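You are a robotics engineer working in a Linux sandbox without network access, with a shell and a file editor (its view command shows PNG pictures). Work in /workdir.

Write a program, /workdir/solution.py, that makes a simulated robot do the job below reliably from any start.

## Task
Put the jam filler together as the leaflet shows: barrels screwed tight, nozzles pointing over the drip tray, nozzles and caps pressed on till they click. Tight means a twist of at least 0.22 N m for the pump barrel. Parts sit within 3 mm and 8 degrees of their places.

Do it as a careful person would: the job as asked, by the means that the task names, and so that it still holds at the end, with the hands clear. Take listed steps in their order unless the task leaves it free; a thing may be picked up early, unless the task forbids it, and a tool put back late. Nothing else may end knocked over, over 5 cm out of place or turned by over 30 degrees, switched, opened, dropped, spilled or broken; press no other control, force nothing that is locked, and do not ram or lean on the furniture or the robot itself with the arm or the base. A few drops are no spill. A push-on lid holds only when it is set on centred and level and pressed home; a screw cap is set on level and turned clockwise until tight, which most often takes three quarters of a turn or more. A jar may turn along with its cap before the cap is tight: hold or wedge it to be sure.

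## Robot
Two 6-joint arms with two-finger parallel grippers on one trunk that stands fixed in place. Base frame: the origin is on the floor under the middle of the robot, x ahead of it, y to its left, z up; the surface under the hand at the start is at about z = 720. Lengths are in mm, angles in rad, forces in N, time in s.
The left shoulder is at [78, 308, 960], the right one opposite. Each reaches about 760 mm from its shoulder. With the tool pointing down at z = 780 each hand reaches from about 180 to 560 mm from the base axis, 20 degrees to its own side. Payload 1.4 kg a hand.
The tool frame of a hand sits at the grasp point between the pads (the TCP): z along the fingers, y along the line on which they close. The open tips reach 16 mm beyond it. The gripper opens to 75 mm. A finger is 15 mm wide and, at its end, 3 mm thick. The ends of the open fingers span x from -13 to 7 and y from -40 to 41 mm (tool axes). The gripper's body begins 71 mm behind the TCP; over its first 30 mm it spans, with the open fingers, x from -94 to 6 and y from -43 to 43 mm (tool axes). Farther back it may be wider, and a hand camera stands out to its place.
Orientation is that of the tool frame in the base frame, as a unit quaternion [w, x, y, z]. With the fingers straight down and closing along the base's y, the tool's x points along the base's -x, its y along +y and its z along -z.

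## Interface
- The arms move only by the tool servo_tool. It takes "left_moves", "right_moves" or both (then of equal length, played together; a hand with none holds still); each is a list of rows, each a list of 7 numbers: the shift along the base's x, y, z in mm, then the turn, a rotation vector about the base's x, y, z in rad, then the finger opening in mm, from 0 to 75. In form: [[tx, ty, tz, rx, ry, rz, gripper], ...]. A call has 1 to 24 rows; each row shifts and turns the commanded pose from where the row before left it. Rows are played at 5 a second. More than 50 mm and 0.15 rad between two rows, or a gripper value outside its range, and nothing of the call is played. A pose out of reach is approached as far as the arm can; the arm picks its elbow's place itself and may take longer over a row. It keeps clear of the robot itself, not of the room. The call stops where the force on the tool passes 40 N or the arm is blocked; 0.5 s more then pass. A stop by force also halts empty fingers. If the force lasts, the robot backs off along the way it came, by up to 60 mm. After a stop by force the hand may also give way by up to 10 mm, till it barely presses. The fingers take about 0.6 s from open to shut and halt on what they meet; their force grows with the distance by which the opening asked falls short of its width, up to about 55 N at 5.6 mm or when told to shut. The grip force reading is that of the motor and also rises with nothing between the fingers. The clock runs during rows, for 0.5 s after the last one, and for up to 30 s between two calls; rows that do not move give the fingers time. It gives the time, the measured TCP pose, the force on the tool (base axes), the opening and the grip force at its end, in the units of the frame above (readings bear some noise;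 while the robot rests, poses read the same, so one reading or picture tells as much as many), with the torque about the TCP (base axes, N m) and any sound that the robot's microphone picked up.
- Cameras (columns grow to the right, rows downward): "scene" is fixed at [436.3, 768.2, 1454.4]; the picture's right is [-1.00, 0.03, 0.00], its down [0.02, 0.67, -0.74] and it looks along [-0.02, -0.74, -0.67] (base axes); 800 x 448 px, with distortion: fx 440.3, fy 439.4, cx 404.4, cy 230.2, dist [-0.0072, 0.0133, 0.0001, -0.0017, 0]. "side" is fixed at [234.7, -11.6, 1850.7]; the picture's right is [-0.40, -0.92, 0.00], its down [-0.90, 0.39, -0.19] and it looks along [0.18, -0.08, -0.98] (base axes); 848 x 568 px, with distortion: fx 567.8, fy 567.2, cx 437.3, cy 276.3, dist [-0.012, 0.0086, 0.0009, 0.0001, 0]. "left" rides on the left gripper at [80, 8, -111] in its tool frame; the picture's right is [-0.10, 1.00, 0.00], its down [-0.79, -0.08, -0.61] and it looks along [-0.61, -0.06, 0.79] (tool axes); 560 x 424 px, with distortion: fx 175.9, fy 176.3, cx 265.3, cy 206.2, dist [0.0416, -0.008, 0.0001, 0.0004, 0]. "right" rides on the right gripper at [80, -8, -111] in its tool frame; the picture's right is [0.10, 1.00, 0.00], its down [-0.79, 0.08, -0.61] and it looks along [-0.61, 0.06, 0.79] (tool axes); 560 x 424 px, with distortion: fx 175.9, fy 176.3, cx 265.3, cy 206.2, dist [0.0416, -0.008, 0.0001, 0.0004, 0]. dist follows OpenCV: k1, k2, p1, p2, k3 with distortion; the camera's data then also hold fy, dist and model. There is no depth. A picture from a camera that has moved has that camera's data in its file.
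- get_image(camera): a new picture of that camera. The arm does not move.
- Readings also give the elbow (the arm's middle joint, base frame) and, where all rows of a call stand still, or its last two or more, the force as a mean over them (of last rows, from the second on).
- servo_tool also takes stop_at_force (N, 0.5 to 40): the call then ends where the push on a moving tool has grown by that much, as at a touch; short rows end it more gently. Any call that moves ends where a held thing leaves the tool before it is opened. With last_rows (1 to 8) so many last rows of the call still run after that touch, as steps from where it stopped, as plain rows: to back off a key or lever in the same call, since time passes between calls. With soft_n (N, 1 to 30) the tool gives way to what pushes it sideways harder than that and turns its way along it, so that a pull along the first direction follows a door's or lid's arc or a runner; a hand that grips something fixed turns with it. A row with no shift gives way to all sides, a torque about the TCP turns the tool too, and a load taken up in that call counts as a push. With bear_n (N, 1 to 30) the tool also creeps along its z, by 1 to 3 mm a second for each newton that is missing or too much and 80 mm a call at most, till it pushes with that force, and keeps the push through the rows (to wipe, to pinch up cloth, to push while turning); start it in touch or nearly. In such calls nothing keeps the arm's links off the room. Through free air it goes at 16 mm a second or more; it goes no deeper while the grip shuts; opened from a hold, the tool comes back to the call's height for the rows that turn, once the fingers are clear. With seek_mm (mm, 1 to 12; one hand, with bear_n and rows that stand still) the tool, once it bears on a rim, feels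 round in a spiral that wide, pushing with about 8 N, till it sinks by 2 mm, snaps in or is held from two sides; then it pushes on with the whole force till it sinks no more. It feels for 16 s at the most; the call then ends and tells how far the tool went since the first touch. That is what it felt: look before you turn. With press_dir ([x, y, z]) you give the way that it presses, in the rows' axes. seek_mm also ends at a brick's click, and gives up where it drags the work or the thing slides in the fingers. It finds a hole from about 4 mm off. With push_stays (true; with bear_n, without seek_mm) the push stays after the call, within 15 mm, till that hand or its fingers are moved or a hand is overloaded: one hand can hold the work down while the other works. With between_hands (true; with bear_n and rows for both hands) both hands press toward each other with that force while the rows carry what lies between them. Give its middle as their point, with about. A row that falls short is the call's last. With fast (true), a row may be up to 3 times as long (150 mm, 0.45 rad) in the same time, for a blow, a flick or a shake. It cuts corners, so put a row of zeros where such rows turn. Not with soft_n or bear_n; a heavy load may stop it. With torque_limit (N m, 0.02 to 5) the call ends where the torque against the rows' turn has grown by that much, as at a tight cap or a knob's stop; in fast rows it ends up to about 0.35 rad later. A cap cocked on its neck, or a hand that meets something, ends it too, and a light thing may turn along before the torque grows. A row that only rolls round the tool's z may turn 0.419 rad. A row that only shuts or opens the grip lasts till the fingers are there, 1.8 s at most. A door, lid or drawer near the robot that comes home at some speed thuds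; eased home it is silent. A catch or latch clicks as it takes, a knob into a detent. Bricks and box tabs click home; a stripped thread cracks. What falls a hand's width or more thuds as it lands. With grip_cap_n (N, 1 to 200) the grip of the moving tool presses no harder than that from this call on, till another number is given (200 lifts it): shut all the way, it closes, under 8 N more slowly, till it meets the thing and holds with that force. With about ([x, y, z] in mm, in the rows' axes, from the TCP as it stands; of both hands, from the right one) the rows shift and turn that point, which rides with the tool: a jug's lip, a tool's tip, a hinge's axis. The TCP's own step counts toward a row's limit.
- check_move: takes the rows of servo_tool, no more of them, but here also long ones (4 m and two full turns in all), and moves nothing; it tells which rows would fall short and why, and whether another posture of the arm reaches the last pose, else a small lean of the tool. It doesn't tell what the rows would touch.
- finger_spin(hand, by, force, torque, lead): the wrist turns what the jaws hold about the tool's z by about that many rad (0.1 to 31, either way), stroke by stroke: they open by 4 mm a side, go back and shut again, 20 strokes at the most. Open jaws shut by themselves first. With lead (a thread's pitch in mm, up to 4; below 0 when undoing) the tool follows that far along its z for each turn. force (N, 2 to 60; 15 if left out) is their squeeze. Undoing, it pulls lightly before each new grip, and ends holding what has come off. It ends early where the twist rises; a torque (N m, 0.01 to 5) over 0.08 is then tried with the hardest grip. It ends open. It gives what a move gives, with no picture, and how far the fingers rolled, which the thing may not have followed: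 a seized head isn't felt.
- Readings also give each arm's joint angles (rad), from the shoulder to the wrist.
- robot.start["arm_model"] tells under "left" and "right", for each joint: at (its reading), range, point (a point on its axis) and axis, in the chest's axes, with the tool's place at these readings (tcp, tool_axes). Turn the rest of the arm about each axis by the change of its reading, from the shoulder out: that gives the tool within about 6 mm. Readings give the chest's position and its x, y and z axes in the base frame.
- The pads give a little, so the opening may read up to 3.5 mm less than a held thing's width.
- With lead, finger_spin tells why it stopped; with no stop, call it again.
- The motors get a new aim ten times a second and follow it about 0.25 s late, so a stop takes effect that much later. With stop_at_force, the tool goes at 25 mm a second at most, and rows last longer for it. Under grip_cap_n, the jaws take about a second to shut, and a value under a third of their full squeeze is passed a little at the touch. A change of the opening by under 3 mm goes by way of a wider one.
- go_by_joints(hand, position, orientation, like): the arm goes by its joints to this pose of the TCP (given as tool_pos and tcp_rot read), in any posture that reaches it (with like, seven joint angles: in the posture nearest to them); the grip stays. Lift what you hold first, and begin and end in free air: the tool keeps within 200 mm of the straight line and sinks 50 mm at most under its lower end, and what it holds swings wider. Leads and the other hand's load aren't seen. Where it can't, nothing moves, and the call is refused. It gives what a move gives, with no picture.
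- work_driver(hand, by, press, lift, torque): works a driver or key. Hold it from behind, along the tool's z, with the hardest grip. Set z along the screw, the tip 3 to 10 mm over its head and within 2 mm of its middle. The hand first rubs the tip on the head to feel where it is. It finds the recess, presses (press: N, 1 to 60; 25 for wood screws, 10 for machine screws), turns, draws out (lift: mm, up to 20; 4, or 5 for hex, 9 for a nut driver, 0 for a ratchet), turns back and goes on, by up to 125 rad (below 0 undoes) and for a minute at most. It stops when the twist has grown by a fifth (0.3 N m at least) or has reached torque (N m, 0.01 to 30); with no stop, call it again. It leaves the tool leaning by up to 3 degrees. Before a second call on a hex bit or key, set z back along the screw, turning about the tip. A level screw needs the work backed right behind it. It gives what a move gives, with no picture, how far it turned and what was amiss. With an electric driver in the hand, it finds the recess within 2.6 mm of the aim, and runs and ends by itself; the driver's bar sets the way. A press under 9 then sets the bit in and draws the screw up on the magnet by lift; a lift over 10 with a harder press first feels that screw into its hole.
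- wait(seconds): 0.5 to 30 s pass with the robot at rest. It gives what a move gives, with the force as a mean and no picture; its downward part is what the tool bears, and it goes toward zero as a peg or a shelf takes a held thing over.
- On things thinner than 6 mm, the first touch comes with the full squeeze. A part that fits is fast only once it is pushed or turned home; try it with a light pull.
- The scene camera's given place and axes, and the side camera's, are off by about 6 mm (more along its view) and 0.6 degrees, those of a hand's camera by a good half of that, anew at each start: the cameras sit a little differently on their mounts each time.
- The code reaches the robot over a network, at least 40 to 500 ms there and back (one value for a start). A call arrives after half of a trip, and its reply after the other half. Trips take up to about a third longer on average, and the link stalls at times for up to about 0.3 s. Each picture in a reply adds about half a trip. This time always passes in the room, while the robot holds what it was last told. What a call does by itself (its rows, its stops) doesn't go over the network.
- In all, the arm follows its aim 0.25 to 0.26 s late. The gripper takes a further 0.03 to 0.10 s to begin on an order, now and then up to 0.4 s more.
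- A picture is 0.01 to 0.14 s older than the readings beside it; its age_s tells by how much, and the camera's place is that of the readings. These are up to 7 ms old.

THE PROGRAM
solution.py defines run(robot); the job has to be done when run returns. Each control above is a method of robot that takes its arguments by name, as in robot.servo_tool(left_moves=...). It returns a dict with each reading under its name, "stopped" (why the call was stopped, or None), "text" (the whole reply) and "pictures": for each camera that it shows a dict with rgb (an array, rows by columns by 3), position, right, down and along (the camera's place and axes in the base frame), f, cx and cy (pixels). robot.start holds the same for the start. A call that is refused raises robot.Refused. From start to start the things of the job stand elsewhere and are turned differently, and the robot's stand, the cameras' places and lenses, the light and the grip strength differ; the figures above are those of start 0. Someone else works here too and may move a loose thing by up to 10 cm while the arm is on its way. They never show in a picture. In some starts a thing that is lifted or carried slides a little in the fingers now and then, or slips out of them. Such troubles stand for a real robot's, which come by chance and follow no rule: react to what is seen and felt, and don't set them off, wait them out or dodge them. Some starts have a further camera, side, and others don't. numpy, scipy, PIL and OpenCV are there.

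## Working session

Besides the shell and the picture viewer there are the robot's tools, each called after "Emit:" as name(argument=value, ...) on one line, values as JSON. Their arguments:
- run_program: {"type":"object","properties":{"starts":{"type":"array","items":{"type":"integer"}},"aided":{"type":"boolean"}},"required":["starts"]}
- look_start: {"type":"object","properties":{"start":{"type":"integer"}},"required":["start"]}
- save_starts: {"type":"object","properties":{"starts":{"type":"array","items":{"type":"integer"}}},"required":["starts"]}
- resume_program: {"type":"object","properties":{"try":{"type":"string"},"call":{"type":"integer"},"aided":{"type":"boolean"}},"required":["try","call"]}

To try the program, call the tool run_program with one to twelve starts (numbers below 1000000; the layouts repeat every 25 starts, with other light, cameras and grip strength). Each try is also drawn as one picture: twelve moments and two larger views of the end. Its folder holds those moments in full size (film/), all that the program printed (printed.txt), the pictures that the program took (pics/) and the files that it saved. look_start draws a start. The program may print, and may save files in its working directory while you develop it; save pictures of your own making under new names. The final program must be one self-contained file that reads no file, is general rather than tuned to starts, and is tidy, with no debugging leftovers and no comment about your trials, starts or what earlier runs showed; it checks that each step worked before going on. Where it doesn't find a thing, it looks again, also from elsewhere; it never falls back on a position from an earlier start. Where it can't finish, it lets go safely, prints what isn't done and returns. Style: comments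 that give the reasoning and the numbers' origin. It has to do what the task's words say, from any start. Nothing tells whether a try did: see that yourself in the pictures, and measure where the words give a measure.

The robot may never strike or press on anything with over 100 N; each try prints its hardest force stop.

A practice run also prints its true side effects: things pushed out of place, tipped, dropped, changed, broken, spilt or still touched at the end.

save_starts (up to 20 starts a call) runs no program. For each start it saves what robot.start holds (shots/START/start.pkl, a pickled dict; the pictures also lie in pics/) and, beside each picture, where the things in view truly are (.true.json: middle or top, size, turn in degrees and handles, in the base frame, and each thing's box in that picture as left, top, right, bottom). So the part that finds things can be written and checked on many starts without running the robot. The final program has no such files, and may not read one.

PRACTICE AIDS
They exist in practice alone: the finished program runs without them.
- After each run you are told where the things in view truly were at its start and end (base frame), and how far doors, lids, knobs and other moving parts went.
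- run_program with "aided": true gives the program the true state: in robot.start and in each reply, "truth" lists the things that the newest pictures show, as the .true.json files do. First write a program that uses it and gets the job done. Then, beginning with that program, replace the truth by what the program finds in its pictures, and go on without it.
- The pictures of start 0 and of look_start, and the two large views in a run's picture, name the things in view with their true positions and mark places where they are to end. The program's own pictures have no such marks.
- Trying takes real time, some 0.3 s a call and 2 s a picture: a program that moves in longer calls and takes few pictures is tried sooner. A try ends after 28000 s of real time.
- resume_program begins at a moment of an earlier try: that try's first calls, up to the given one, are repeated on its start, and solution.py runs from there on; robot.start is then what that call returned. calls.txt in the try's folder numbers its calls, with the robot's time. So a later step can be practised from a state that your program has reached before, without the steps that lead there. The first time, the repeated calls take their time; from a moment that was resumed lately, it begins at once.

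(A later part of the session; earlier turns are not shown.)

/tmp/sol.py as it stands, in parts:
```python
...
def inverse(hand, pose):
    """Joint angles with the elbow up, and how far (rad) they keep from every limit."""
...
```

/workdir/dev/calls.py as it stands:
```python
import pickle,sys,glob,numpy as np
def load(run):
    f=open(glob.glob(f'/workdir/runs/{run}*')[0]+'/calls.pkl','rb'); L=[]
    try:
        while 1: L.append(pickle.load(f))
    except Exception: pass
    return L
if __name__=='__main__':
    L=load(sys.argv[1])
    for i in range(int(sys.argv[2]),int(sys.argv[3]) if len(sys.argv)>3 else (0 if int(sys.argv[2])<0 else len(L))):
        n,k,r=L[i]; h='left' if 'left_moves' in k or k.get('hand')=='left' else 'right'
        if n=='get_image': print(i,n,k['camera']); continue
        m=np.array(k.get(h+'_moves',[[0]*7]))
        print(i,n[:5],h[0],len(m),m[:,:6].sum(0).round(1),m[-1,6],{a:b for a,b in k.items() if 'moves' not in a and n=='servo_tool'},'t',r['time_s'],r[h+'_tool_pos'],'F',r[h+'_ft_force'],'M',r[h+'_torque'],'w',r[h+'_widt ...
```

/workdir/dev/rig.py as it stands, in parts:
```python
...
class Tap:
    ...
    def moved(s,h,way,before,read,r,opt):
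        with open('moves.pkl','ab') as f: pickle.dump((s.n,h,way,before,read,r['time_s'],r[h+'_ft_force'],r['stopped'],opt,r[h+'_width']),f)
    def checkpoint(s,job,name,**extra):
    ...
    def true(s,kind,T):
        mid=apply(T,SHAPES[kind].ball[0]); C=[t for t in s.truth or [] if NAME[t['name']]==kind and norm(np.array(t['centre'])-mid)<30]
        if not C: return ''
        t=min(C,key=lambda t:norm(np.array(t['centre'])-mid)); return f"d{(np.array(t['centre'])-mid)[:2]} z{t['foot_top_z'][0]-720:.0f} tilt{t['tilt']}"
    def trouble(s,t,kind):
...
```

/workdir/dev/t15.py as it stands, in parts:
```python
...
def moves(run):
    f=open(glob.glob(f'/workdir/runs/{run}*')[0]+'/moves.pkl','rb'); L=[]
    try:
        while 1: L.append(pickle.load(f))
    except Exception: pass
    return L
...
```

```bash
cd /workdir/dev; export OMP_NUM_THREADS=1 OPENBLAS_NUM_THREADS=1; cat > tr.py <<'EOF'
"""calls with the truth of one kind: tr.py run from to kind"""
import calls,sys,numpy as np
np.set_printoptions(precision=1,suppress=True,linewidth=250)
L=calls.load(sys.argv[1])
for i in range(int(sys.argv[2]),int(sys.argv[3])):
    n,k,r=L[i]; h='left' if 'left_moves' in k or k.get('hand')=='left' else 'right'
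    T=[(t['centre'][:2],t['foot_top_z'][0]-720,t['tilt']) for t in r.get('truth') or [] if sys.argv[4] in t['name']]; T=str(T).replace('.0','')
    if n=='get_image': print(i,'pic',k['camera'],T); continue
    m=np.array(k.get(h+'_moves',[[0]*7]))
    print(i,n[:2],h[0],len(m),m[:,:6].sum(0).round(1).tolist(),m[-1,6],*[f'{a}={b}' for a,b in k.items() if 'moves' not in a and n=='servo_tool'],r[h+'_tool_pos'],'F',r[h+'_ft_force'],'Mz',r[h+'_torque'][2],'w',r[h+'_width'],(r['stopped'] or '')[:50],r.get('heard',''),T)
EOF
python tr.py 023_start129 392 404 barrel; python - <<'EOF'
import calls,numpy as np
from rig import *
f=open('../runs/023_start129/moves.pkl','rb')
while 1:
    try: n,h,way,before,read,t,F,st,opt,w=pickle.load(f)
    except EOFError: break
    if n==401: print(np.c_[way[::2,:3,3],inverse(h,way[::2])[0]].round(2).tolist())
EOF
```

```text
392 se l 4 [-23.8, 3.6, 0.6, -0.0, 0.0, 0.0] 50.5 [242.6, 396.8, 992.5] F [2.0, 1.0, -0.7] Mz 0.03 w 51.1   [([515, -110], 62, 0), ([515, 10], 53, 0)]
393 se r 17 [273.9, 218.9, -105.1, 0.0, -0.2, 0.5] 60.5 [516.2, -109.1, 888.2] F [-0.5, 0.8, 0.6] Mz 0.05 w 60.5   [([515, -110], 62, 0), ([515, 10], 53, 0)]
394 pic right [([515, -110], 62, 0), ([515, 10], 53, 0)]
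395 se r 5 [0.1, 0.1, -46.3, 0.0, 0.0, 0.0] 60.5 [511.6, -109.9, 837.8] F [4.2, 2.6, -0.2] Mz 0.02 w 60.5   [([515, -110], 62, 0), ([515, 10], 53, 0)]
396 se r 1 [-0.1, -0.1, 0.3, -0.0, 0.0, 0.0] 60.5 [514.1, -109.3, 837.7] F [-0.7, -0.3, -1.2] Mz 0.04 w 60.5   [([515, -110], 62, 0), ([515, 10], 53, 0)]
397 se r 10 [-2.4, -2.3, -0.3, 0.0, -0.0, 1.2] 60.5 [514.6, -112.3, 837.1] F [0.9, -0.1, -0.5] Mz -0.01 w 60.5   [([515, -110], 62, 0), ([515, 10], 53, 0)]
398 pic right [([515, -110], 62, 0), ([515, 10], 53, 0)]
399 se r 1 [-1.3, 1.4, 2.3, 0.0, 0.0, -0.0] 60.5 [513.0, -110.4, 837.9] F [0.7, 0.2, -1.0] Mz -0.02 w 60.5   [([515, -110], 62, 0), ([515, 10], 53, 0)]
400 se r 3 [0.0, 0.0, 0.0, 0.0, 0.0, 0.0] 0.0 grip_cap_n=22 [512.4, -110.5, 839.8] F [-2.6, -0.7, -0.4] Mz -0.01 w 41.3   [([515, -110], 63, 0), ([515, 10], 53, 0)]
401 se r 20 [4.9, 0.8, 0.1, -0.0, 0.0, -2.4] 0.0 torque_limit=0.26 [520.0, -110.4, 843.0] F [4.1, 0.2, 2.9] Mz 0.03 w 41.0   [([520, -113], 67, 0), ([515, 10], 53, 0)]
402 se r 1 [0.0, 0.0, 0.0, 0.0, 0.0, 0.0] 60.5 [517.8, -109.6, 843.1] F [1.4, -0.5, 0.1] Mz 0.01 w 60.8   [([634, -158], -5, 140), ([515, 10], 53, 0)]
403 se r 1 [0.5, -0.7, -1.3, -0.0, -0.0, 0.0] 60.5 [517.8, -109.9, 842.8] F [0.2, 0.1, 2.1] Mz 0.02 w 60.8   [([663, -158], -11, 93), ([515, 10], 53, 0)]
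[[511.95, -108.96, 841.66, 0.42, 1.0, 0.87, 1.21, 1.4, -1.18], [512.33, -108.44, 841.67, 0.42, 1.0, 0.87, 1.18, 1.42, -0.93], [512.75, -107.88, 841.78, 0.42, 1.01, 0.86, 1.15, 1.44, -0.7], [513.27, -107.41, 841.87, 0.41, 1.01, 0.86, 1.13, 1.48, -0.47], [513.85, -107.08, 841.93, 0.4, 1.01, 0.85, 1.11, 1.51, -0.24], [514.47, -106.88, 841.98, 0.4, 1.01, 0.85, 1.1, 1.55, -0.01], [515.09, -106.84, 841.99, 0.39, 1.01, 0.85, 1.11, 1.59, 0.22], [515.67, -106.96, 841.97, 0.38, 1.01, 0.85, 1.12, 1.63, 0.45], [516.19, -107.22, 841.93, 0.38, 1.01, 0.86, 1.14, 1.67, 0.68], [516.6, -107.62, 841.86, 0.37, 1.01, 0.86, 1.16, 1.7, 0.92], [516.89, -108.14, 841.77, 0.37, 1.0, 0.87, 1.19, 1.72, 1.15]]
```

```bash
cd /workdir/runs; sed -n '/### 15 foll/,$p' 023_start133/log.txt | grep -v "^[0-9]*    vantage\|     \. \|find barrel" | cut -c1-175 | head -75
```

```text
683 ### 15 follower right tilt 50 cost 2.6 at [ 424.  -315.4  720.7]
688     home 1 [[1.9, 2.1, -0.2]] [ 1.5  1.7 -0.2] q3 2.65
690     home 1 [[-0.1, 1.2, 1.1]] [1.4 2.6 0.7] q3 2.65
692 TROUBLE the follower slipped out of the fingers [([415.0, -315.0, 752.0], [720.0, 784.0], 3)]
693    stop stopped in row 1 (right hand): the held thing left the tool; the commanded pose is now the
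704    trace base 0.47
704    trace rack 0.68
704    socket follower 17/0.00 
704    find follower 0.63 [ 421.5 -317.5] d[-6.5  2.5] z0 tilt0
704 ### 15 follower right tilt 50 cost 3.7 at [ 421.8 -317.2  720.2]
709     home 1 [[2.2, 1.2, 1.9]] [1.7 0.9 1.4] q3 2.66
711     home 1 [[0.5, 0.3, -0.4]] [2.1 1.2 1.1] q3 2.67
716   brought t1054 off[0.8 0.1] z183.2 lean[-0.1  0.2] part 64/0.83 filler 0.45/110 L9 F[-5.5, -3.3, -0.9] w16.4  | d[-6.6 -1. ] z185 tilt0
719     home 2 [[0.5, 0.3, 0.6]] [3.4 1.9 4.4] q3 0.82
721     home 1 [[-0.5, -1.1, 0.4]] [2.9 1.  4.7] q3 0.84
722   by hand t1060 off[1.3 1.3] z166.1 lean[0.1 0. ] part 64/0.88 filler 0.51/126 L0 F[2.8, 1.2, 0.5] w16.4  | d[-5.7 -0.9] z168 tilt0
728     home 6 [[-0.6, 0.6, 1.0]] [2.2 0.5 1.5] q3 0.87
728   aimed t1068 off[ 0.6 -0.6] z165.5 lean[-0.  0.] part 64/0.88 filler 0.51/126 L0 F[0.6, 0.3, 1.4] w16.4  | d[-7.  1.] z168 tilt0
729   pushed t1070 off[0.4 0.6] z156.9 lean[-0.2 -0.1] part 64/0.88 filler 0.51/126 L0 F[1.1, 0.9, 0.1] w16.4  | d[-6.4  0. ] z159 tilt0
731   lowered t1074 off[0.7 0.5] z96.5 lean[-0.3 -0.2] part 64/0.88 filler 0.51/126 L0 F[-0.6, -0.1, 0.7] w16.4  | d[-5.8  0. ] z98 tilt0
733   LOW held follower part 0/0.00 filler 0.45/266 L0 d[-5.8 -1.6] z98 tilt0
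733   rested t1075 off[1.9 1.5] z96.6 lean[-0.6 -0.3] part 0/0.00 filler 0.45/266 L0 F[-1.2, -1.4, -0.2] w16.4  | d[-5.8 -1.6] z98 tilt0
735     home 1 [[2.5, 2.6, 1.8]] [1.5 1.7 1.4] q3 0.83
738     home 2 [[-0.2, 0.3, -0.4]] [2.2 1.5 3.5] q3 0.84
739   by hand t1082 off[-0.6  1. ] z166.7 lean[0.4 0.1] part 64/0.91 filler 0.51/130 L0 F[1.3, 1.2, 0.6] w16.4  | d[-6.2 -0.1] z169 tilt0
745     home 6 [[1.4, 1.7, 3.9]] [2.3 0.1 5.6] q3 0.87
745   aimed t1091 off[-1.3 -1.7] z162.6 lean[0.4 0.3] part 64/0.91 filler 0.51/130 L0 F[4.5, 1.9, -0.6] w16.4  | d[-6.4 -0.5] z163 tilt0
747   pushed t1093 off[1.1 0.2] z156.6 lean[-0.1 -0.2] part 64/0.91 filler 0.51/130 L0 F[0.4, 1.3, 0.1] w16.4  | d[-6.4 -0.1] z158 tilt0
750   lowered t1098 off[1.2 1.6] z96.1 lean[-0.2 -0.3] part 64/0.91 filler 0.51/130 L0 F[-2.2, -2.2, 0.1] w16.4  | d[-5.5 -1.5] z97 tilt0
752    no match right
752   LOW held follower part 0/0.00 filler 0.00/0 L9 d[-4.2 -3.2] z97 tilt1
752   rested t1099 off[2.9 5.3] z96.0 lean[-0.3 -0.3] part 0/0.00 filler 0.00/0 L9 F[-4.4, -3.2, 0.3] w16.4  | d[-4.2 -3.2] z97 tilt1
756     home 3 [[-0.4, -0.5, 0.8]] [ 1.9 -0.1  7. ] q3 0.84
758     home 1 [[0.3, -1.0, 1.8]] [ 2. -1.  7.] q3 0.85
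759   by hand t1109 off[0.3 0.2] z163.7 lean[0.4 0.3] part 64/0.92 filler 0.54/133 L0 F[5.4, 3.2, -0.6] w16.4  | d[-6.7 -1.5] z166 tilt0
765     home 6 [[0.6, 0.5, 1.4]] [ 2.  -1.2  5.7] q3 0.88
765   aimed t1117 off[-0.5 -0.5] z165.1 lean[0.1 0.1] part 64/0.92 filler 0.54/133 L0 F[2.7, 1.0, 1.0] w16.4  | d[-7.7  0.3] z167 tilt0
767   pushed t1120 off[1.5 0.6] z156.2 lean[-0.2 -0.2] part 64/0.92 filler 0.54/133 L0 F[1.5, -0.1, 0.4] w16.4  | d[-7.4  0.5] z159 tilt1
769   lowered t1123 off[1.3 2.8] z99.5 lean[-0.3 -0.2] part 64/0.92 filler 0.54/133 L0 F[-1.1, -0.4, 0.7] w16.4  | d[-5.3 -0.8] z101 tilt1
771   rested t1124 off[5.8 6.6] z99.9 lean[-1.1 -0.6] part 5/0.93 filler 0.48/241 L0 F[-4.2, -3.3, -0.8] w16.4  | d[-7.6 -2.4] z101 tilt1
777     home 5 [[-0.7, -0.9, 0.9]] [ 1.8 -3.   7. ] q3 0.84
779     home 1 [[0.4, -0.0, 1.9]] [ 2.1 -3.   7. ] q3 0.88
780   by hand t1136 off[-1.3  1.6] z163.8 lean[0.2 0. ] part 64/0.92 filler 0.57/136 L0 F[5.1, 3.7, 0.7] w16.4  | d[-6.4 -0.6] z166 tilt0
786     home 6 [[-0.2, 0.3, -0.2]] [ 1.3 -4.8  4.4] q3 0.88
786   aimed t1144 off[ 0.1 -0.3] z166.7 lean[-0.1 -0.1] part 64/0.92 filler 0.57/136 L0 F[1.8, 0.4, 0.4] w16.4  | d[-6.9  0.3] z169 tilt0
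788   pushed t1147 off[0.5 0.3] z155.1 lean[-0.1 -0.2] part 64/0.92 filler 0.57/136 L0 F[-1.0, -0.9, 0.5] w16.4  | d[-5.9 -0. ] z158 tilt0
790   lowered t1150 off[1.  0.7] z97.5 lean[-0.1 -0.2] part 64/0.92 filler 0.57/136 L0 F[-1.1, -1.1, 0.8] w16.4  | d[-5.4 -0.5] z100 tilt0
792   LOW held follower part 0/0.00 filler 0.51/255 L1 d[-7.2 -2.8] z99 tilt1
792   rested t1151 off[5.7 5. ] z97.1 lean[-0.8 -0.4] part 0/0.00 filler 0.51/255 L1 F[-4.5, -3.2, -0.5] w16.4  | d[-7.2 -2.8] z99 tilt1
792 TROUBLE the follower doesn't go in [([591.0, 53.0, 849.0], [819.0, 880.0], 1)]
803    trace base 0.52
803    trace rack 0.59
811 ### 15 follower left tilt 35 cost 1.2 at [ 403.  -196.1  720. ]
819     home 2 [[-0.5, -0.9, -0.1]] [ 0.5 -2.4 -1.9] q3 1.07
821     home 1 [[-0.4, 0.5, -0.6]] [ 0.2 -1.9 -2.4] q3 1.06
826   brought t1218 off[-3.3  9.3] z184.6 lean[ 1.  -0.9] part 66/0.86 filler 0.51/171 L0 F[-4.7, 1.0, -1.6] w16.8  | d[-7.2  0.2] z186 tilt1
829     home 2 [[-2.0, -0.2, 0.9]] [ 1.7 -4.2  5.3] q3 0.72
831     home 1 [[0.7, 0.6, -0.4]] [ 2.1 -3.6  4.9] q3 0.77
832   by hand t1224 off[-1.3  0.4] z165.4 lean[ 0.3 -0.4] part 67/0.90 filler 0.55/179 L0 F[5.9, -1.8, -0.1] w16.8  | d[-7.3  0.2] z167 tilt1
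833     home 1 [[-0.0, -0.7, -1.3]] [ 2.1 -4.   3.9] q3 0.78
833   aimed t1225 off[0.  0.7] z167.8 lean[-0.  -0.2] part 67/0.90 filler 0.55/179 L0 F[4.3, -2.5, 1.1] w16.8  | d[-8.6 -1.2] z169 tilt1
834   pushed t1227 off[ 1.6 -0.9] z155.9 lean[-0.2 -0.1] part 67/0.90 filler 0.55/179 L0 F[3.4, -2.3, -0.2] w16.8  | d[-8.6  0.5] z157 tilt1
835   lowered t1230 off[ 0.4 -0.4] z99.4 lean[-0.4 -0.1] part 67/0.90 filler 0.55/179 L0 F[4.3, -1.6, -0.1] w16.8  | d[-7.4  1.9] z99 tilt1
837   rested t1230 off[-1.6  0.4] z94.7 lean[-0.3 -0.1] part 5/1.00 filler 0.50/270 L0 F[4.0, -1.8, -0.4] w16.8  | d[-7.5  1.2] z96 tilt1
840   left 22/0.62 t1233 off[-0.4  0.5] z88.6 lean[-0.5  0.4] part 21/0.81 filler 0.59/240 L0   | d[-6.  -0.7] z91 tilt0
840 == cp 16
840 ### 16 lid left tilt 35 cost 0.9 at [468.6 391.6 720. ]
845     home 1 [[0.8, 0.2, -1.6]] [ 0.6  0.1 -1.3] q3 2.19
847     home 1 [[-0.2, -0.7, 0.6]] [ 0.4 -0.4 -0.8] q3 2.20
852    SLID lid 56/0.21>59/0.78 [ 3.6 -0.2  3.9  0.   1.5 -0. ] d[-5.8 -0.3] z179 tilt1
852   brought t1251 off[-3.4  5.2] z179.3 lean[ 1.6 -0.4] part 59/0.78 filler 0.61/221 L0 F[-6.2, 1.6, -2.3] w18.2  | d[-5.8 -0.3] z179 tilt1
856     home 3 [[-0.2, 0.5, 1.7]] [ 2.  -2.1  1. ] q3 0.94
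859     home 2 [[-0.7, -0.2, 1.4]] [ 1.6 -3.2  4.8] q3 0.96
860   by hand t1260 off[0.7 0.3] z163.7 lean[ 0.1 -0.2] part 59/0.78 filler 0.61/190 L0 F[5.3, -2.1, -0.8] w18.2  | d[-5.  -1.2] z164 tilt1
866     home 6 [[-0.1, 0.4, 0.4]] [ 0.4 -5.3  2.7] q3 0.98
```

```bash
cd /workdir/runs; awk '$1>=860 && $1<=1010' 023_start133/log.txt | grep -v "^[0-9]*    vantage\|     \. \|find barrel\|  home" | cut -c1-165 | head -40; awk '$1>=860 && $1<=866' 023_start133/log.txt | grep "  \. "; cd ../dev; python tr.py 023_start133 866 872 lid
```

```text
860   by hand t1260 off[0.7 0.3] z163.7 lean[ 0.1 -0.2] part 59/0.78 filler 0.61/190 L0 F[5.3, -2.1, -0.8] w18.2  | d[-5.  -1.2] z164 tilt1
866   aimed t1269 off[ 0.1 -0.4] z166.1 lean[-0.2  0.1] part 59/0.78 filler 0.61/190 L0 F[-1.7, 1.2, -1.7] w18.2  | d[-5.4  0.4] z165 tilt1
868   pushed t1271 off[-0.6 -0.9] z156.0 lean[-0.2  0. ] part 59/0.78 filler 0.61/190 L0 F[0.6, -0.5, 0.7] w18.2  | d[-4.3  1.1] z156 tilt1
868   lowered t1271 off[-0.6 -0.9] z156.0 lean[-0.2  0. ] part 59/0.78 filler 0.61/190 L0 F[0.6, -0.5, 0.7] w18.2  | d[-4.3  1.1] z156 tilt1
870   rested t1272 off[-0.4 -0.2] z155.0 lean[0.1 0.2] part 52/0.95 filler 0.64/176 L0 F[3.1, -2.6, 4.3] w18.3  | d[-5.8 -1.1] z155 tilt1
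875   by hand t1277 off[1.  2.6] z166.1 lean[ 0.3 -0.2] part 59/0.74 filler 0.62/196 L0 F[0.6, -0.9, 0.4] w18.3  | d[-5.5 -0. ] z165 tilt1
879   aimed t1283 off[ 0.  -0.4] z166.1 lean[-0.1 -0.2] part 59/0.74 filler 0.62/196 L0 F[4.9, -2.1, 0.5] w18.3  | d[-5.4 -0. ] z163 tilt1
880   pushed t1284 off[-0.6  0.3] z157.0 lean[-0.2  0.1] part 59/0.74 filler 0.62/196 L0 F[0.8, -0.7, 0.2] w18.3  | d[-6.4 -0.6] z155 tilt1
880   lowered t1284 off[-0.6  0.3] z157.0 lean[-0.2  0.1] part 59/0.74 filler 0.62/196 L0 F[0.8, -0.7, 0.2] w18.3  | d[-6.4 -0.6] z155 tilt1
882   rested t1285 off[-1.1  0.4] z154.8 lean[-0.   0.1] part 52/0.96 filler 0.64/174 L1 F[-3.6, 1.2, -2.0] w18.3  | d[-5.2 -0.9] z155 tilt1
889   by hand t1292 off[0.8 3.1] z163.4 lean[ 0.5 -0.1] part 59/0.78 filler 0.62/192 L1 F[1.8, -1.1, 0.3] w18.3  | d[-5.5 -0.8] z164 tilt1
895   aimed t1302 off[-0.3 -0.9] z170.4 lean[-0.2 -0. ] part 59/0.78 filler 0.62/192 L1 F[-2.2, 0.3, -0.8] w18.3  | d[-5.4 -0.8] z170 tilt1
896   pushed t1303 off[-0.5  0.6] z155.2 lean[-0.1 -0. ] part 59/0.78 filler 0.62/192 L1 F[2.2, -1.1, 3.9] w18.3  | d[-5.8 -1.1] z154 tilt1
896   lowered t1303 off[-0.5  0.6] z155.2 lean[-0.1 -0. ] part 59/0.78 filler 0.62/192 L1 F[2.2, -1.1, 3.9] w18.3  | d[-5.8 -1.1] z154 tilt1
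898   rested t1304 off[ 0.3 -0.1] z155.0 lean[0.1 0.3] part 53/0.95 filler 0.60/175 L1 F[-5.1, 1.9, -0.6] w18.3  | d[-6.4 -0.9] z155 tilt1
906   by hand t1313 off[1.6 1.8] z165.6 lean[-0.2 -0.2] part 59/0.74 filler 0.61/188 L0 F[3.2, -0.3, 0.6] w18.3  | d[-5.7  0.3] z165 tilt1
912   aimed t1321 off[-0.5  1.5] z161.4 lean[ 0.2 -0.3] part 59/0.74 filler 0.61/188 L0 F[2.7, -2.0, 0.4] w18.3  | d[-5.6 -0.3] z160 tilt1
913   pushed t1322 off[ 0.  -0.5] z156.2 lean[0.1 0.1] part 59/0.74 filler 0.61/188 L0 F[1.0, -0.4, 0.4] w18.3  | d[-5.9  0.7] z155 tilt1
913   lowered t1322 off[ 0.  -0.5] z156.2 lean[0.1 0.1] part 59/0.74 filler 0.61/188 L0 F[1.0, -0.4, 0.4] w18.3  | d[-5.9  0.7] z155 tilt1
915   rested t1323 off[ 3.9 -0.4] z158.0 lean[-0.1  0.3] part 59/0.91 filler 0.61/174 L1 F[-5.4, 2.6, -0.6] w18.3  | d[-6.5 -0.9] z158 tilt1
915 TROUBLE the lid doesn't go in [([593.0, 52.0, 895.0], [878.0, 912.0], 1)]
926    trace base 0.48
926    trace rack 0.61
935 ### 16 lid left tilt 40 cost 1.5 at [375.3 247.1 720.3]
949   brought t1383 off[5.6 8.2] z186.2 lean[-0.   0.2] part 62/0.73 filler 0.52/193 L1 F[-2.4, 1.1, -1.2] w18.5  | d[-5.2 -2. ] z187 tilt1
960   by hand t1396 off[ 0.9 -1.4] z167.0 lean[-0.4  0.2] part 61/0.72 filler 0.51/177 L0 F[-0.9, 0.4, 0.4] w18.5  | d[-5.  -1.1] z168 tilt0
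961   aimed t1397 off[ 0.3 -0.5] z168.0 lean[-0.1  0.1] part 61/0.72 filler 0.51/177 L0 F[0.8, -0.1, -0.4] w18.5  | d[-5.5 -2. ] z168 tilt1
962   pushed t1399 off[-0.  0.] z154.9 lean[ 0.1 -0. ] part 61/0.72 filler 0.51/177 L0 F[-1.1, -0.6, 1.4] w18.5  | d[-4.8 -1.3] z155 tilt1
962   lowered t1399 off[-0.  0.] z154.9 lean[ 0.1 -0. ] part 61/0.72 filler 0.51/177 L0 F[-1.1, -0.6, 1.4] w18.5  | d[-4.8 -1.3] z155 tilt1
964   rested t1400 off[ 3.2 -0.6] z155.3 lean[ 1.5 -0.2] part 62/0.84 filler 0.54/171 L1 F[-4.9, 1.9, -1.2] w18.5  | d[-5.7 -0.5] z157 tilt0
972   by hand t1410 off[0.3 1.9] z166.2 lean[-0.2 -0.2] part 62/0.68 filler 0.56/179 L0 F[2.9, -1.6, 0.6] w18.5  | d[-5.9 -0.3] z165 tilt1
973   aimed t1412 off[-0.1  0.6] z168.2 lean[-0.2 -0.1] part 62/0.68 filler 0.56/179 L0 F[3.5, -1.6, 0.4] w18.5  | d[-4.7  0.9] z167 tilt1
977   pushed t1416 off[ 7.6 -2.6] z157.9 lean[-2.3  0.7] part 62/0.68 filler 0.56/179 L0 F[-4.2, 1.7, 5.8] w18.5  | d[-5.4  1. ] z156 tilt4
981   lowered t1420 off[ 9.1 -2.7] z158.1 lean[-2.3  0.7] part 62/0.68 filler 0.56/179 L0 F[-1.5, 0.5, 9.9] w18.5  | d[-5.9  0.1] z156 tilt4
983   rested t1421 off[12.4 -1.1] z160.6 lean[-2.9  1.2] part 64/0.79 filler 0.49/155 L0 F[-4.0, 1.6, -1.0] w18.5  | d[-5.7 -1.1] z157 tilt4
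996   by hand t1437 off[0.1 1. ] z166.4 lean[-0.3 -0. ] part 64/0.66 filler 0.56/181 L0 F[2.1, -2.0, -0.3] w18.5  | d[-5.2  0.6] z166 tilt1
1002   aimed t1446 off[-1.4  1.3] z163.8 lean[ 0.1 -0.1] part 64/0.66 filler 0.56/181 L0 F[2.3, -1.1, 0.9] w18.5  | d[-5.7  0.3] z163 tilt1
1004   pushed t1448 off[0.3 0.5] z155.6 lean[-0.3  0.3] part 64/0.66 filler 0.56/181 L0 F[0.2, 0.8, 0.3] w18.5  | d[-6.   0.1] z155 tilt1
1004   lowered t1448 off[0.3 0.5] z155.6 lean[-0.3  0.3] part 64/0.66 filler 0.56/181 L0 F[0.2, 0.8, 0.3] w18.5  | d[-6.   0.1] z155 tilt1
1006   rested t1449 off[0.5 2.1] z155.8 lean[0.1 1. ] part 51/0.96 filler 0.55/174 L1 F[0.5, -1.5, 1.8] w18.5  | d[-5.6 -0.4] z154 tilt1
861      . [[0.5, -0.9, 0.8]] 
862      . [[-0.9, -1.0, -0.6]] 
863      . [[-3.1, 0.7, -3.6]] 
864      . [[2.6, -2.7, 3.4]] 
865      . [[-1.1, 1.0, -3.0]] 
866      . [[-0.1, 0.4, 0.4]] 
866 se l 4 [-0.6, 0.7, -2.6, 0.0, 0.0, 0.0] 0.0 [588.5, 47.8, 930.1] F [-1.7, 1.2, -1.7] Mz -0.01 w 18.2   [([590, 52], 165, 1)]
867 se l 4 [-0.3, 0.0, -10.8, 0.0, 0.0, 0.0] 0.0 [587.5, 47.1, 922.0] F [0.6, -0.1, 0.2] Mz -0.01 w 18.2   [([590, 52], 158, 1)]
868 se l 2 [-0.1, 0.1, -3.2, 0.0, 0.0, 0.0] 0.0 [587.4, 47.1, 919.7] F [0.6, -0.5, 0.7] Mz 0.0 w 18.2   [([590, 52], 156, 1)]
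869 se l 1 [-1.0, 4.5, 0.7, 0.0, 0.0, 0.0] 0.0 [587.9, 49.1, 918.6] F [3.1, -2.6, 4.3] Mz 0.0 w 18.3   [([589, 51], 155, 1)]
870 pic left [([589, 51], 155, 1)]
871 se l 3 [1.4, 3.0, 21.8, 0.0, 0.0, 0.0] 0.0 [593.1, 52.0, 943.9] F [-3.7, 1.0, -1.4] Mz 0.02 w 18.3   [([594, 53], 179, 2)]
```

```bash
cd /workdir/runs; sed -n '/### 14 hopp/,$p' 023_start147/log.txt | grep -v "^[0-9]*    vantage\|     \. \|find barrel" | cut -c1-175 | head -24; echo; sed -n '/### 7 barrel/,/### 8/p' 023_start130/log.txt | grep -v "^[0-9]*    vantage\|     \. \|find barrel\|  home" | cut -c1-175 | head -40;  sed -n '/### 14 hopp/,$p' 023_start130/log.txt | grep -v "^[0-9]*    vantage\|     \. \|find barrel\|  home" | cut -c1-175 | head -24
```

```text
678 ### 14 hopper right tilt 50 cost 2.0 at [ 670.8 -161.7  727.4]
683     home 1 [[2.2, 0.3, -1.8]] [ 1.8  0.2 -1.5] q3 1.22
688     home 4 [[0.2, 0.1, -0.5]] [ 1.9  1.4 -1.2] q3 1.23
691    out of rack [-0.2 -0.5 -2.3] 0.62/13 [ 1.4  0.2 -0.2 -0.2  0.  -0.1]
693   brought t1185 off[-10.5  -2.2] z82.0 lean[1.2 0.8] part 55/0.87 filler 0.49/166 L0 F[-4.4, -2.9, -1.1] w4.0  | d[ 2.5 -0. ] z82 tilt1
696     home 2 [[1.2, 0.5, -0.7]] [5.2 2.6 4.4] q3 0.70
697    no match right
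697 TROUBLE the filler isn't where it was [([635.0, 49.0, 852.0], [792.0, 912.0], 0)]
700    short  far as the arm can: row 18 (row 18: joint 4 at its end (1 is at the shoulder); short by 5.0 mm and 0.017 rad)
700 TROUBLE the right hand met something on its way [([272.0, -280.0, 1019.0], [937.0, 1102.0], 41)]
701 TROUBLE the right hand can't reach there [([272.0, -280.0, 1019.0], [937.0, 1102.0], 42)]
702 TROUBLE the right hand can't reach there [([270.0, -280.0, 1019.0], [936.0, 1101.0], 42)]
703 TROUBLE the right hand can't reach there [([269.0, -281.0, 1018.0], [936.0, 1101.0], 42)]
704 TROUBLE the right hand can't reach there [([268.0, -282.0, 1018.0], [936.0, 1101.0], 42)]
705 TROUBLE the right hand can't reach there [([267.0, -284.0, 1018.0], [935.0, 1100.0], 42)]
706 TROUBLE the right hand can't reach there [([266.0, -285.0, 1017.0], [935.0, 1100.0], 42)]
717 END 14 cpu 99.155318847

216 ### 7 barrel left tilt 15 cost 0.2 at [519.9 128.2 719. ]
230   brought t324 off[-4.3  1.7] z89.5 lean[ 0.5 -0.3] part 58/0.58 filler 0.82/257 L0 F[0.6, 0.1, -0.9] w40.6  | d[8.6 0.6] z90 tilt1
236   by hand t330 off[-0.2 -0.8] z69.6 lean[-0.  0.] part 58/0.61 filler 0.74/268 L0 F[1.9, -0.5, -0.2] w40.6  | d[8.8 0. ] z71 tilt0
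237   aimed t332 off[-0.6 -0.3] z69.7 lean[ 0.1 -0. ] part 58/0.61 filler 0.74/268 L0 F[1.3, -1.2, -0.5] w40.6  | d[9.1 0.5] z70 tilt1
238   pushed t333 off[ 0.6 -0.2] z60.6 lean[0. 0.] part 58/0.61 filler 0.74/268 L0 F[-1.4, -0.9, 0.6] w40.6  | d[9.  0.4] z62 tilt0
238   lowered t333 off[ 0.6 -0.2] z60.6 lean[0. 0.] part 58/0.61 filler 0.74/268 L0 F[-1.4, -0.9, 0.6] w40.6  | d[9.  0.4] z62 tilt0
240   rested t334 off[ 1.1 -0.6] z60.1 lean[-0.5  0.3] part 58/0.62 filler 0.78/260 L0 F[3.8, -3.4, 2.5] w40.6  | d[8.8 0.2] z62 tilt0
243   left 68/0.65 t337 off[ 1.  -0.5] z60.0 lean[-0.7  0.7] part 68/0.78 filler 0.78/327 L0   | d[9.  0.3] z62 tilt0
243 ### screw left tilt 10 from 35 to -103
252   stroke 135 M0.06  t354 off[ 1.2 -0.5] z59.8 lean[-0.8  0.5] part 73/0.61 filler 0.72/385 L0   | d[8.4 0.4] z61 tilt0
259   stroke 136 M0.05  t369 off[ 1.2 -0.4] z59.0 lean[-0.7  0.4] part 73/0.68 filler 0.73/386 L0   | d[8.4 0.2] z60 tilt0
266   stroke 135 M0.07  t384 off[ 1.2 -0.4] z57.9 lean[-0.7  0.3] part 74/0.65 filler 0.71/385 L0   | d[8.5 0.2] z59 tilt0
273   stroke 135 M0.03  t399 off[ 1.2 -0.3] z56.8 lean[-0.8  0.2] part 73/0.67 filler 0.72/384 L0   | d[8.5 0.2] z57 tilt0
280   stroke 135 M0.08  t414 off[ 1.3 -0.3] z55.6 lean[-0.8  0.1] part 73/0.67 filler 0.72/383 L0   | d[8.5 0.2] z56 tilt0
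287   stroke 135 M0.07  t428 off[ 1.3 -0.2] z54.4 lean[-0.8  0.1] part 73/0.68 filler 0.72/384 L0   | d[8.5 0.3] z55 tilt0
294   stroke 135 M0.02  t443 off[ 1.3 -0.2] z53.4 lean[-0.8  0. ] part 73/0.63 filler 0.72/384 L0   | d[8.6 0.2] z54 tilt0
301   stroke 135 M0.19  t458 off[ 1.3 -0.2] z52.3 lean[-0.8  0. ] part 74/0.67 filler 0.71/383 L0   | d[8.5 0.2] z53 tilt0
308   stroke 20 M0.0 the torque grew by the amount asked; the t470 off[ 1.3 -0.2] z51.5 lean[-0.8 -0. ] part 73/0.67 filler 0.71/385 L0   | d[8.6 0.2] z53 tilt0
316   stroke 24 M-0.11 the torque grew by the amount asked; the t480 off[ 1.3 -0.2] z51.2 lean[-0.8 -0. ] part 73/0.63 filler 0.69/382 L0   | d[8.6 0.1] z53 tilt0
320   tight t483 off[ 1.3 -0.2] z50.8 lean[-0.8 -0. ] part 64/0.59 filler 0.73/369 L0   | d[8.8 0.2] z53 tilt0
320 == cp 8
320 ### 8 barrel left tilt 35 cost 1.0 at [670.4 240.8 718.5]
738 ### 14 hopper right tilt 20 cost 0.3 at [ 569.1 -270.5  727.7]
749    out of rack [ 0.4 -0.4 -2. ] 0.53/20 [ 1.   2.6  0.1 -0.6  1.8  2.1]
751    SLID hopper 79/0.44>80/0.63 [-0.5 -0.1  3.   0.1  0.4 -0.1] d[8.  0.1] z80 tilt1
751   brought t1118 off[-4.7 -3.6] z78.1 lean[1.2 1.1] part 80/0.63 filler 0.70/219 L0 F[6.1, 2.1, -0.7] w3.0  | d[8.  0.1] z80 tilt1
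759   by hand t1126 off[-0.2 -1. ] z66.0 lean[0.2 0.2] part 80/0.66 filler 0.69/214 L0 F[4.8, 2.3, 0.1] w3.0  | d[7.5 0.5] z69 tilt0
765   aimed t1135 off[0.2 0.2] z69.7 lean[ 0.1 -0.3] part 80/0.66 filler 0.69/214 L0 F[2.2, 0.7, -0.5] w3.0  | d[7.3 1.8] z73 tilt1
767   pushed t1138 off[-1.9 -0. ] z59.3 lean[ 0.1 -0.1] part 80/0.66 filler 0.69/214 L0 F[2.3, -0.7, 8.0] w3.0  | d[ 8.3 -0.2] z64 tilt1
768   lowered t1139 off[ 0.5 -3.6] z55.3 lean[-0.5  0.3] part 80/0.66 filler 0.69/214 L0 F[1.0, -2.8, 14.2] w3.3  | d[7.6 2. ] z62 tilt3
770   rested t1140 off[-0.5  0.8] z61.4 lean[ 1.  -1.9] part 83/0.71 filler 0.66/224 L0 F[-4.8, -2.1, 1.6] w3.2  | d[7.4 0.1] z63 tilt3
775    SLID hopper 83/0.31>84/0.50 [ 8.3 -2.6 -0.8  1.1  5.9  0.1] d[ 9.6 -0.2] z69 tilt2
778   by hand t1149 off[0.6 0.8] z68.6 lean[-0.5 -0.1] part 72/0.50 filler 0.67/215 L0 F[2.3, 0.6, -1.1] w3.2  | d[9.  0.2] z66 tilt7
782   aimed t1155 off[0.3 0.3] z67.7 lean[-0.1 -0.1] part 72/0.50 filler 0.67/215 L0 F[0.9, 0.0, 0.7] w3.2  | d[8.8 0.7] z67 tilt6
784   pushed t1157 off[-0.6 -0. ] z57.4 lean[-0.1  0. ] part 72/0.50 filler 0.67/215 L0 F[-0.1, -0.4, 9.3] w3.2  | d[ 9.7 -0.1] z58 tilt6
785   lowered t1158 off[ 0.6 -1.7] z54.7 lean[-0.5  0. ] part 72/0.50 filler 0.67/215 L0 F[-3.3, -3.1, 16.6] w3.2  | d[9.9 0.5] z57 tilt7
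787   rested t1159 off[2.8 0.8] z60.5 lean[-1.1 -2.3] part 67/0.57 filler 0.67/224 L0 F[-3.4, -2.6, 4.6] w3.2  | d[8.3 0.1] z58 tilt7
790   LOW held hopper part 76/0.33 filler 0.72/231 L0 d[ 8.9 -2.4] z69 tilt5
793    SLID hopper 78/0.34>76/0.57 [ 0.3 -3.6  2.3  1.4 -1.6 -0.9] d[ 9.4 -0.2] z64 tilt5
793   by hand t1166 off[ 2.9 -2.9] z66.2 lean[-2.1  0.8] part 76/0.57 filler 0.70/225 L0 F[-0.1, -1.6, 0.7] w3.1  | d[ 9.4 -0.2] z64 tilt5
797   aimed t1172 off[-0.1  0. ] z66.2 lean[0. 0.] part 76/0.57 filler 0.70/225 L0 F[2.6, 0.7, 0.0] w3.1  | d[8.2 1.6] z66 tilt3
799   pushed t1174 off[0.2 0.3] z56.2 lean[ 0. -0.] part 76/0.57 filler 0.70/225 L0 F[1.7, 0.1, -0.4] w3.1  | d[7.9 1.4] z56 tilt3
801   lowered t1176 off[0.4 0.1] z45.2 lean[-0.1 -0. ] part 76/0.57 filler 0.70/225 L0 F[2.0, 0.6, -0.2] w3.1  | d[7.8 1.7] z45 tilt3
803   rested t1176 off[1.7 1. ] z43.2 lean[-1.   0.1] part 59/0.64 filler 0.65/235 L0 F[-0.4, 0.6, -1.3] w3.1  | d[ 7.4 -0. ] z43 tilt3
806   left 83/0.31 t1179 off[0.9 0. ] z43.7 lean[ 0.5 -0. ] part 86/0.47 filler 0.65/273 L0   | d[9.5 1.4] z45 tilt0
808   left 89/0.29 t1180 off[1. 0.] z43.7 lean[0.4 0. ] part 89/0.46 filler 0.63/224 L0   | d[9.3 1.4] z45 tilt0
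```

```bash
cd /workdir/runs; sed -n '/### 6 ring/,$p' 023_start135/log.txt | grep -v "^[0-9]*    vantage\|     \. \|find barrel" | cut -c1-175 | head -24; echo; sed -n '/== cp 8/,/brought/p' 023_start125/log.txt | grep -v "^[0-9]*    vantage\|     \. \|trace" | cut -c1-135 | grep -v "find barrel 0.[0-2]" | head -40
```

```text
194 ### 6 ring left tilt 30 cost 3.8 at [610.9 155.8 719.8]
200     home 2 [[0.5, 0.0, -0.8]] [ 2.2 -2.  -3.4] q3 0.70
202     home 1 [[0.3, -0.9, 0.2]] [ 2.5 -2.7 -3.3] q3 0.71
207   brought t281 off[-6.2  3.8] z88.0 lean[ 0.9 -0.1] part 51/0.93 filler 0.78/280 L0 F[1.0, 0.3, 0.0] w44.1  | d[ 4.5 -1.1] z88 tilt1
210     home 2 [[1.4, -0.8, -0.7]] [ 4.  -1.2 -3.2] q3 0.98
212     home 1 [[-0.3, -0.1, 0.2]] [ 3.8 -1.2 -3. ] q3 0.97
213   by hand t286 off[0.8 1.4] z70.1 lean[0.1 0.1] part 51/0.94 filler 0.77/258 L0 F[0.8, 0.0, 0.7] w44.1  | d[ 3.6 -0.5] z70 tilt0
214    stop stopped in row 4 (left hand): the held thing left the tool; the commanded pose is now the 
214 TROUBLE the ring slipped out of the fingers [([514.0, -57.0, 784.0], [767.0, 800.0], 31), ([514.0, 60.0, 769.0], [765.0, 773.0], 0)]
228    trace base 0.58
228    trace rack 0.59
228    socket ring 92/0.27 d[2.9 2.7] z47 tilt31
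242    trace base 0.59
242    trace rack 0.64
242    socket ring 218/0.32 d[3.  2.9] z47 tilt31
242 TROUBLE the ring isn't to be seen [([514.0, -57.0, 784.0], [767.0, 800.0], 31), ([514.0, 60.0, 769.0], [765.0, 773.0], 0)]
244    short d as far as the arm can: row 3 (row 3: joint 4 at its end (1 is at the shoulder); short by 5.0 mm and 0.0 rad)
253    trace base 0.53
253    trace rack 0.62
253    socket ring 61/0.35 d[3.  3.5] z47 tilt31
266    trace base 0.59
266    trace rack 0.65
266    socket ring 210/0.29 d[3.  3.5] z47 tilt31
266 TROUBLE the ring isn't to be seen [([514.0, -57.0, 784.0], [767.0, 800.0], 31), ([514.0, 60.0, 769.0], [765.0, 773.0], 0)]

331 == cp 8
331 TROUBLE the barrel isn't to be seen [([674.0, -129.0, 755.0], [720.0, 790.0], 0), ([515.0, 10.0, 808.0], [773.0, 843.0], 0)]
342    socket barrel 162/0.16 
342    find barrel 0.43 [ 675.5 -123.5] d[-1.5 -5.5] z0 tilt0
342 ### 8 barrel right tilt 40 cost 1.2 at [ 676.2 -124.5  719.8]
344   LOW barrel part 74/0.26 filler 0.57/63 L0 refined 0.38 [ 0. -3.] d[-1.5 -0.5] z0 tilt0
344 TROUBLE the barrel isn't where it was [([674.0, -129.0, 755.0], [720.0, 790.0], 0), ([515.0, 10.0, 808.0], [773.0, 843.0], 0)]
355    socket barrel 177/0.12 
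355    find barrel 0.41 [ 675.5 -125. ] d[-1.5 -4. ] z0 tilt0
355 ### 8 barrel right tilt 45 cost 1.8 at [ 676.3 -124.8  719.8]
357   LOW barrel part 73/0.21 filler 0.58/60 L0 refined 0.42 [ 0. -3.] d[-1.5 -1.2] z0 tilt0
357 TROUBLE the barrel isn't where it was [([674.0, -129.0, 755.0], [720.0, 790.0], 0), ([515.0, 10.0, 808.0], [773.0, 843.0], 0)]
368    socket barrel 169/0.12 
368    find barrel 0.43 [ 675.5 -125. ] d[-1.5 -4. ] z0 tilt0
368 ### 8 barrel right tilt 40 cost 2.4 at [ 676.3 -125.1  719.7]
370   LOW barrel part 74/0.27 filler 0.56/63 L0 refined 0.39 [ 1.5 -1.5] d[-3.2 -1.1] z0 tilt0
370 TROUBLE the barrel isn't where it was [([674.0, -129.0, 755.0], [720.0, 790.0], 0), ([515.0, 10.0, 808.0], [773.0, 843.0], 0)]
381    socket barrel 171/0.12 
381    find barrel 0.41 [ 675.5 -125. ] d[-1.5 -4. ] z0 tilt0
381 ### 8 barrel right tilt 50 cost 2.8 at [ 676.1 -124.8  719.8]
383   LOW barrel part 71/0.28 filler 0.59/55 L0 refined 0.43 [ 0.  -1.5] d[-2.1 -1.4] z0 tilt0
383 TROUBLE the barrel isn't where it was [([674.0, -129.0, 755.0], [720.0, 790.0], 0), ([515.0, 10.0, 808.0], [773.0, 843.0], 0)]
394    socket barrel 169/0.12 
394    find barrel 0.41 [ 675.5 -125. ] d[-1.5 -4. ] z0 tilt0
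394 ### 8 barrel right tilt 45 cost 3.3 at [ 676.4 -125.8  719.6]
400     home 2 [[0.1, 0.6, 0.6]] [-0.6  0.  -2.1] q3 1.02
402     home 1 [[0.7, 0.7, 0.6]] [-0.1  0.6 -1.6] q3 1.03
405   LOW held barrel part 57/0.49 filler 0.62/53 L0 d[-3.9 -1.9] z36 tilt1
407   brought t663 off[-4.4 -3.4] z88.8 lean[1.2 0.1] part 57/0.61 filler 0.71/306 L9 F[1.0, 0.5, -0.1] w40.9  | d[-3.5 -1.6] z89 tilt2
```

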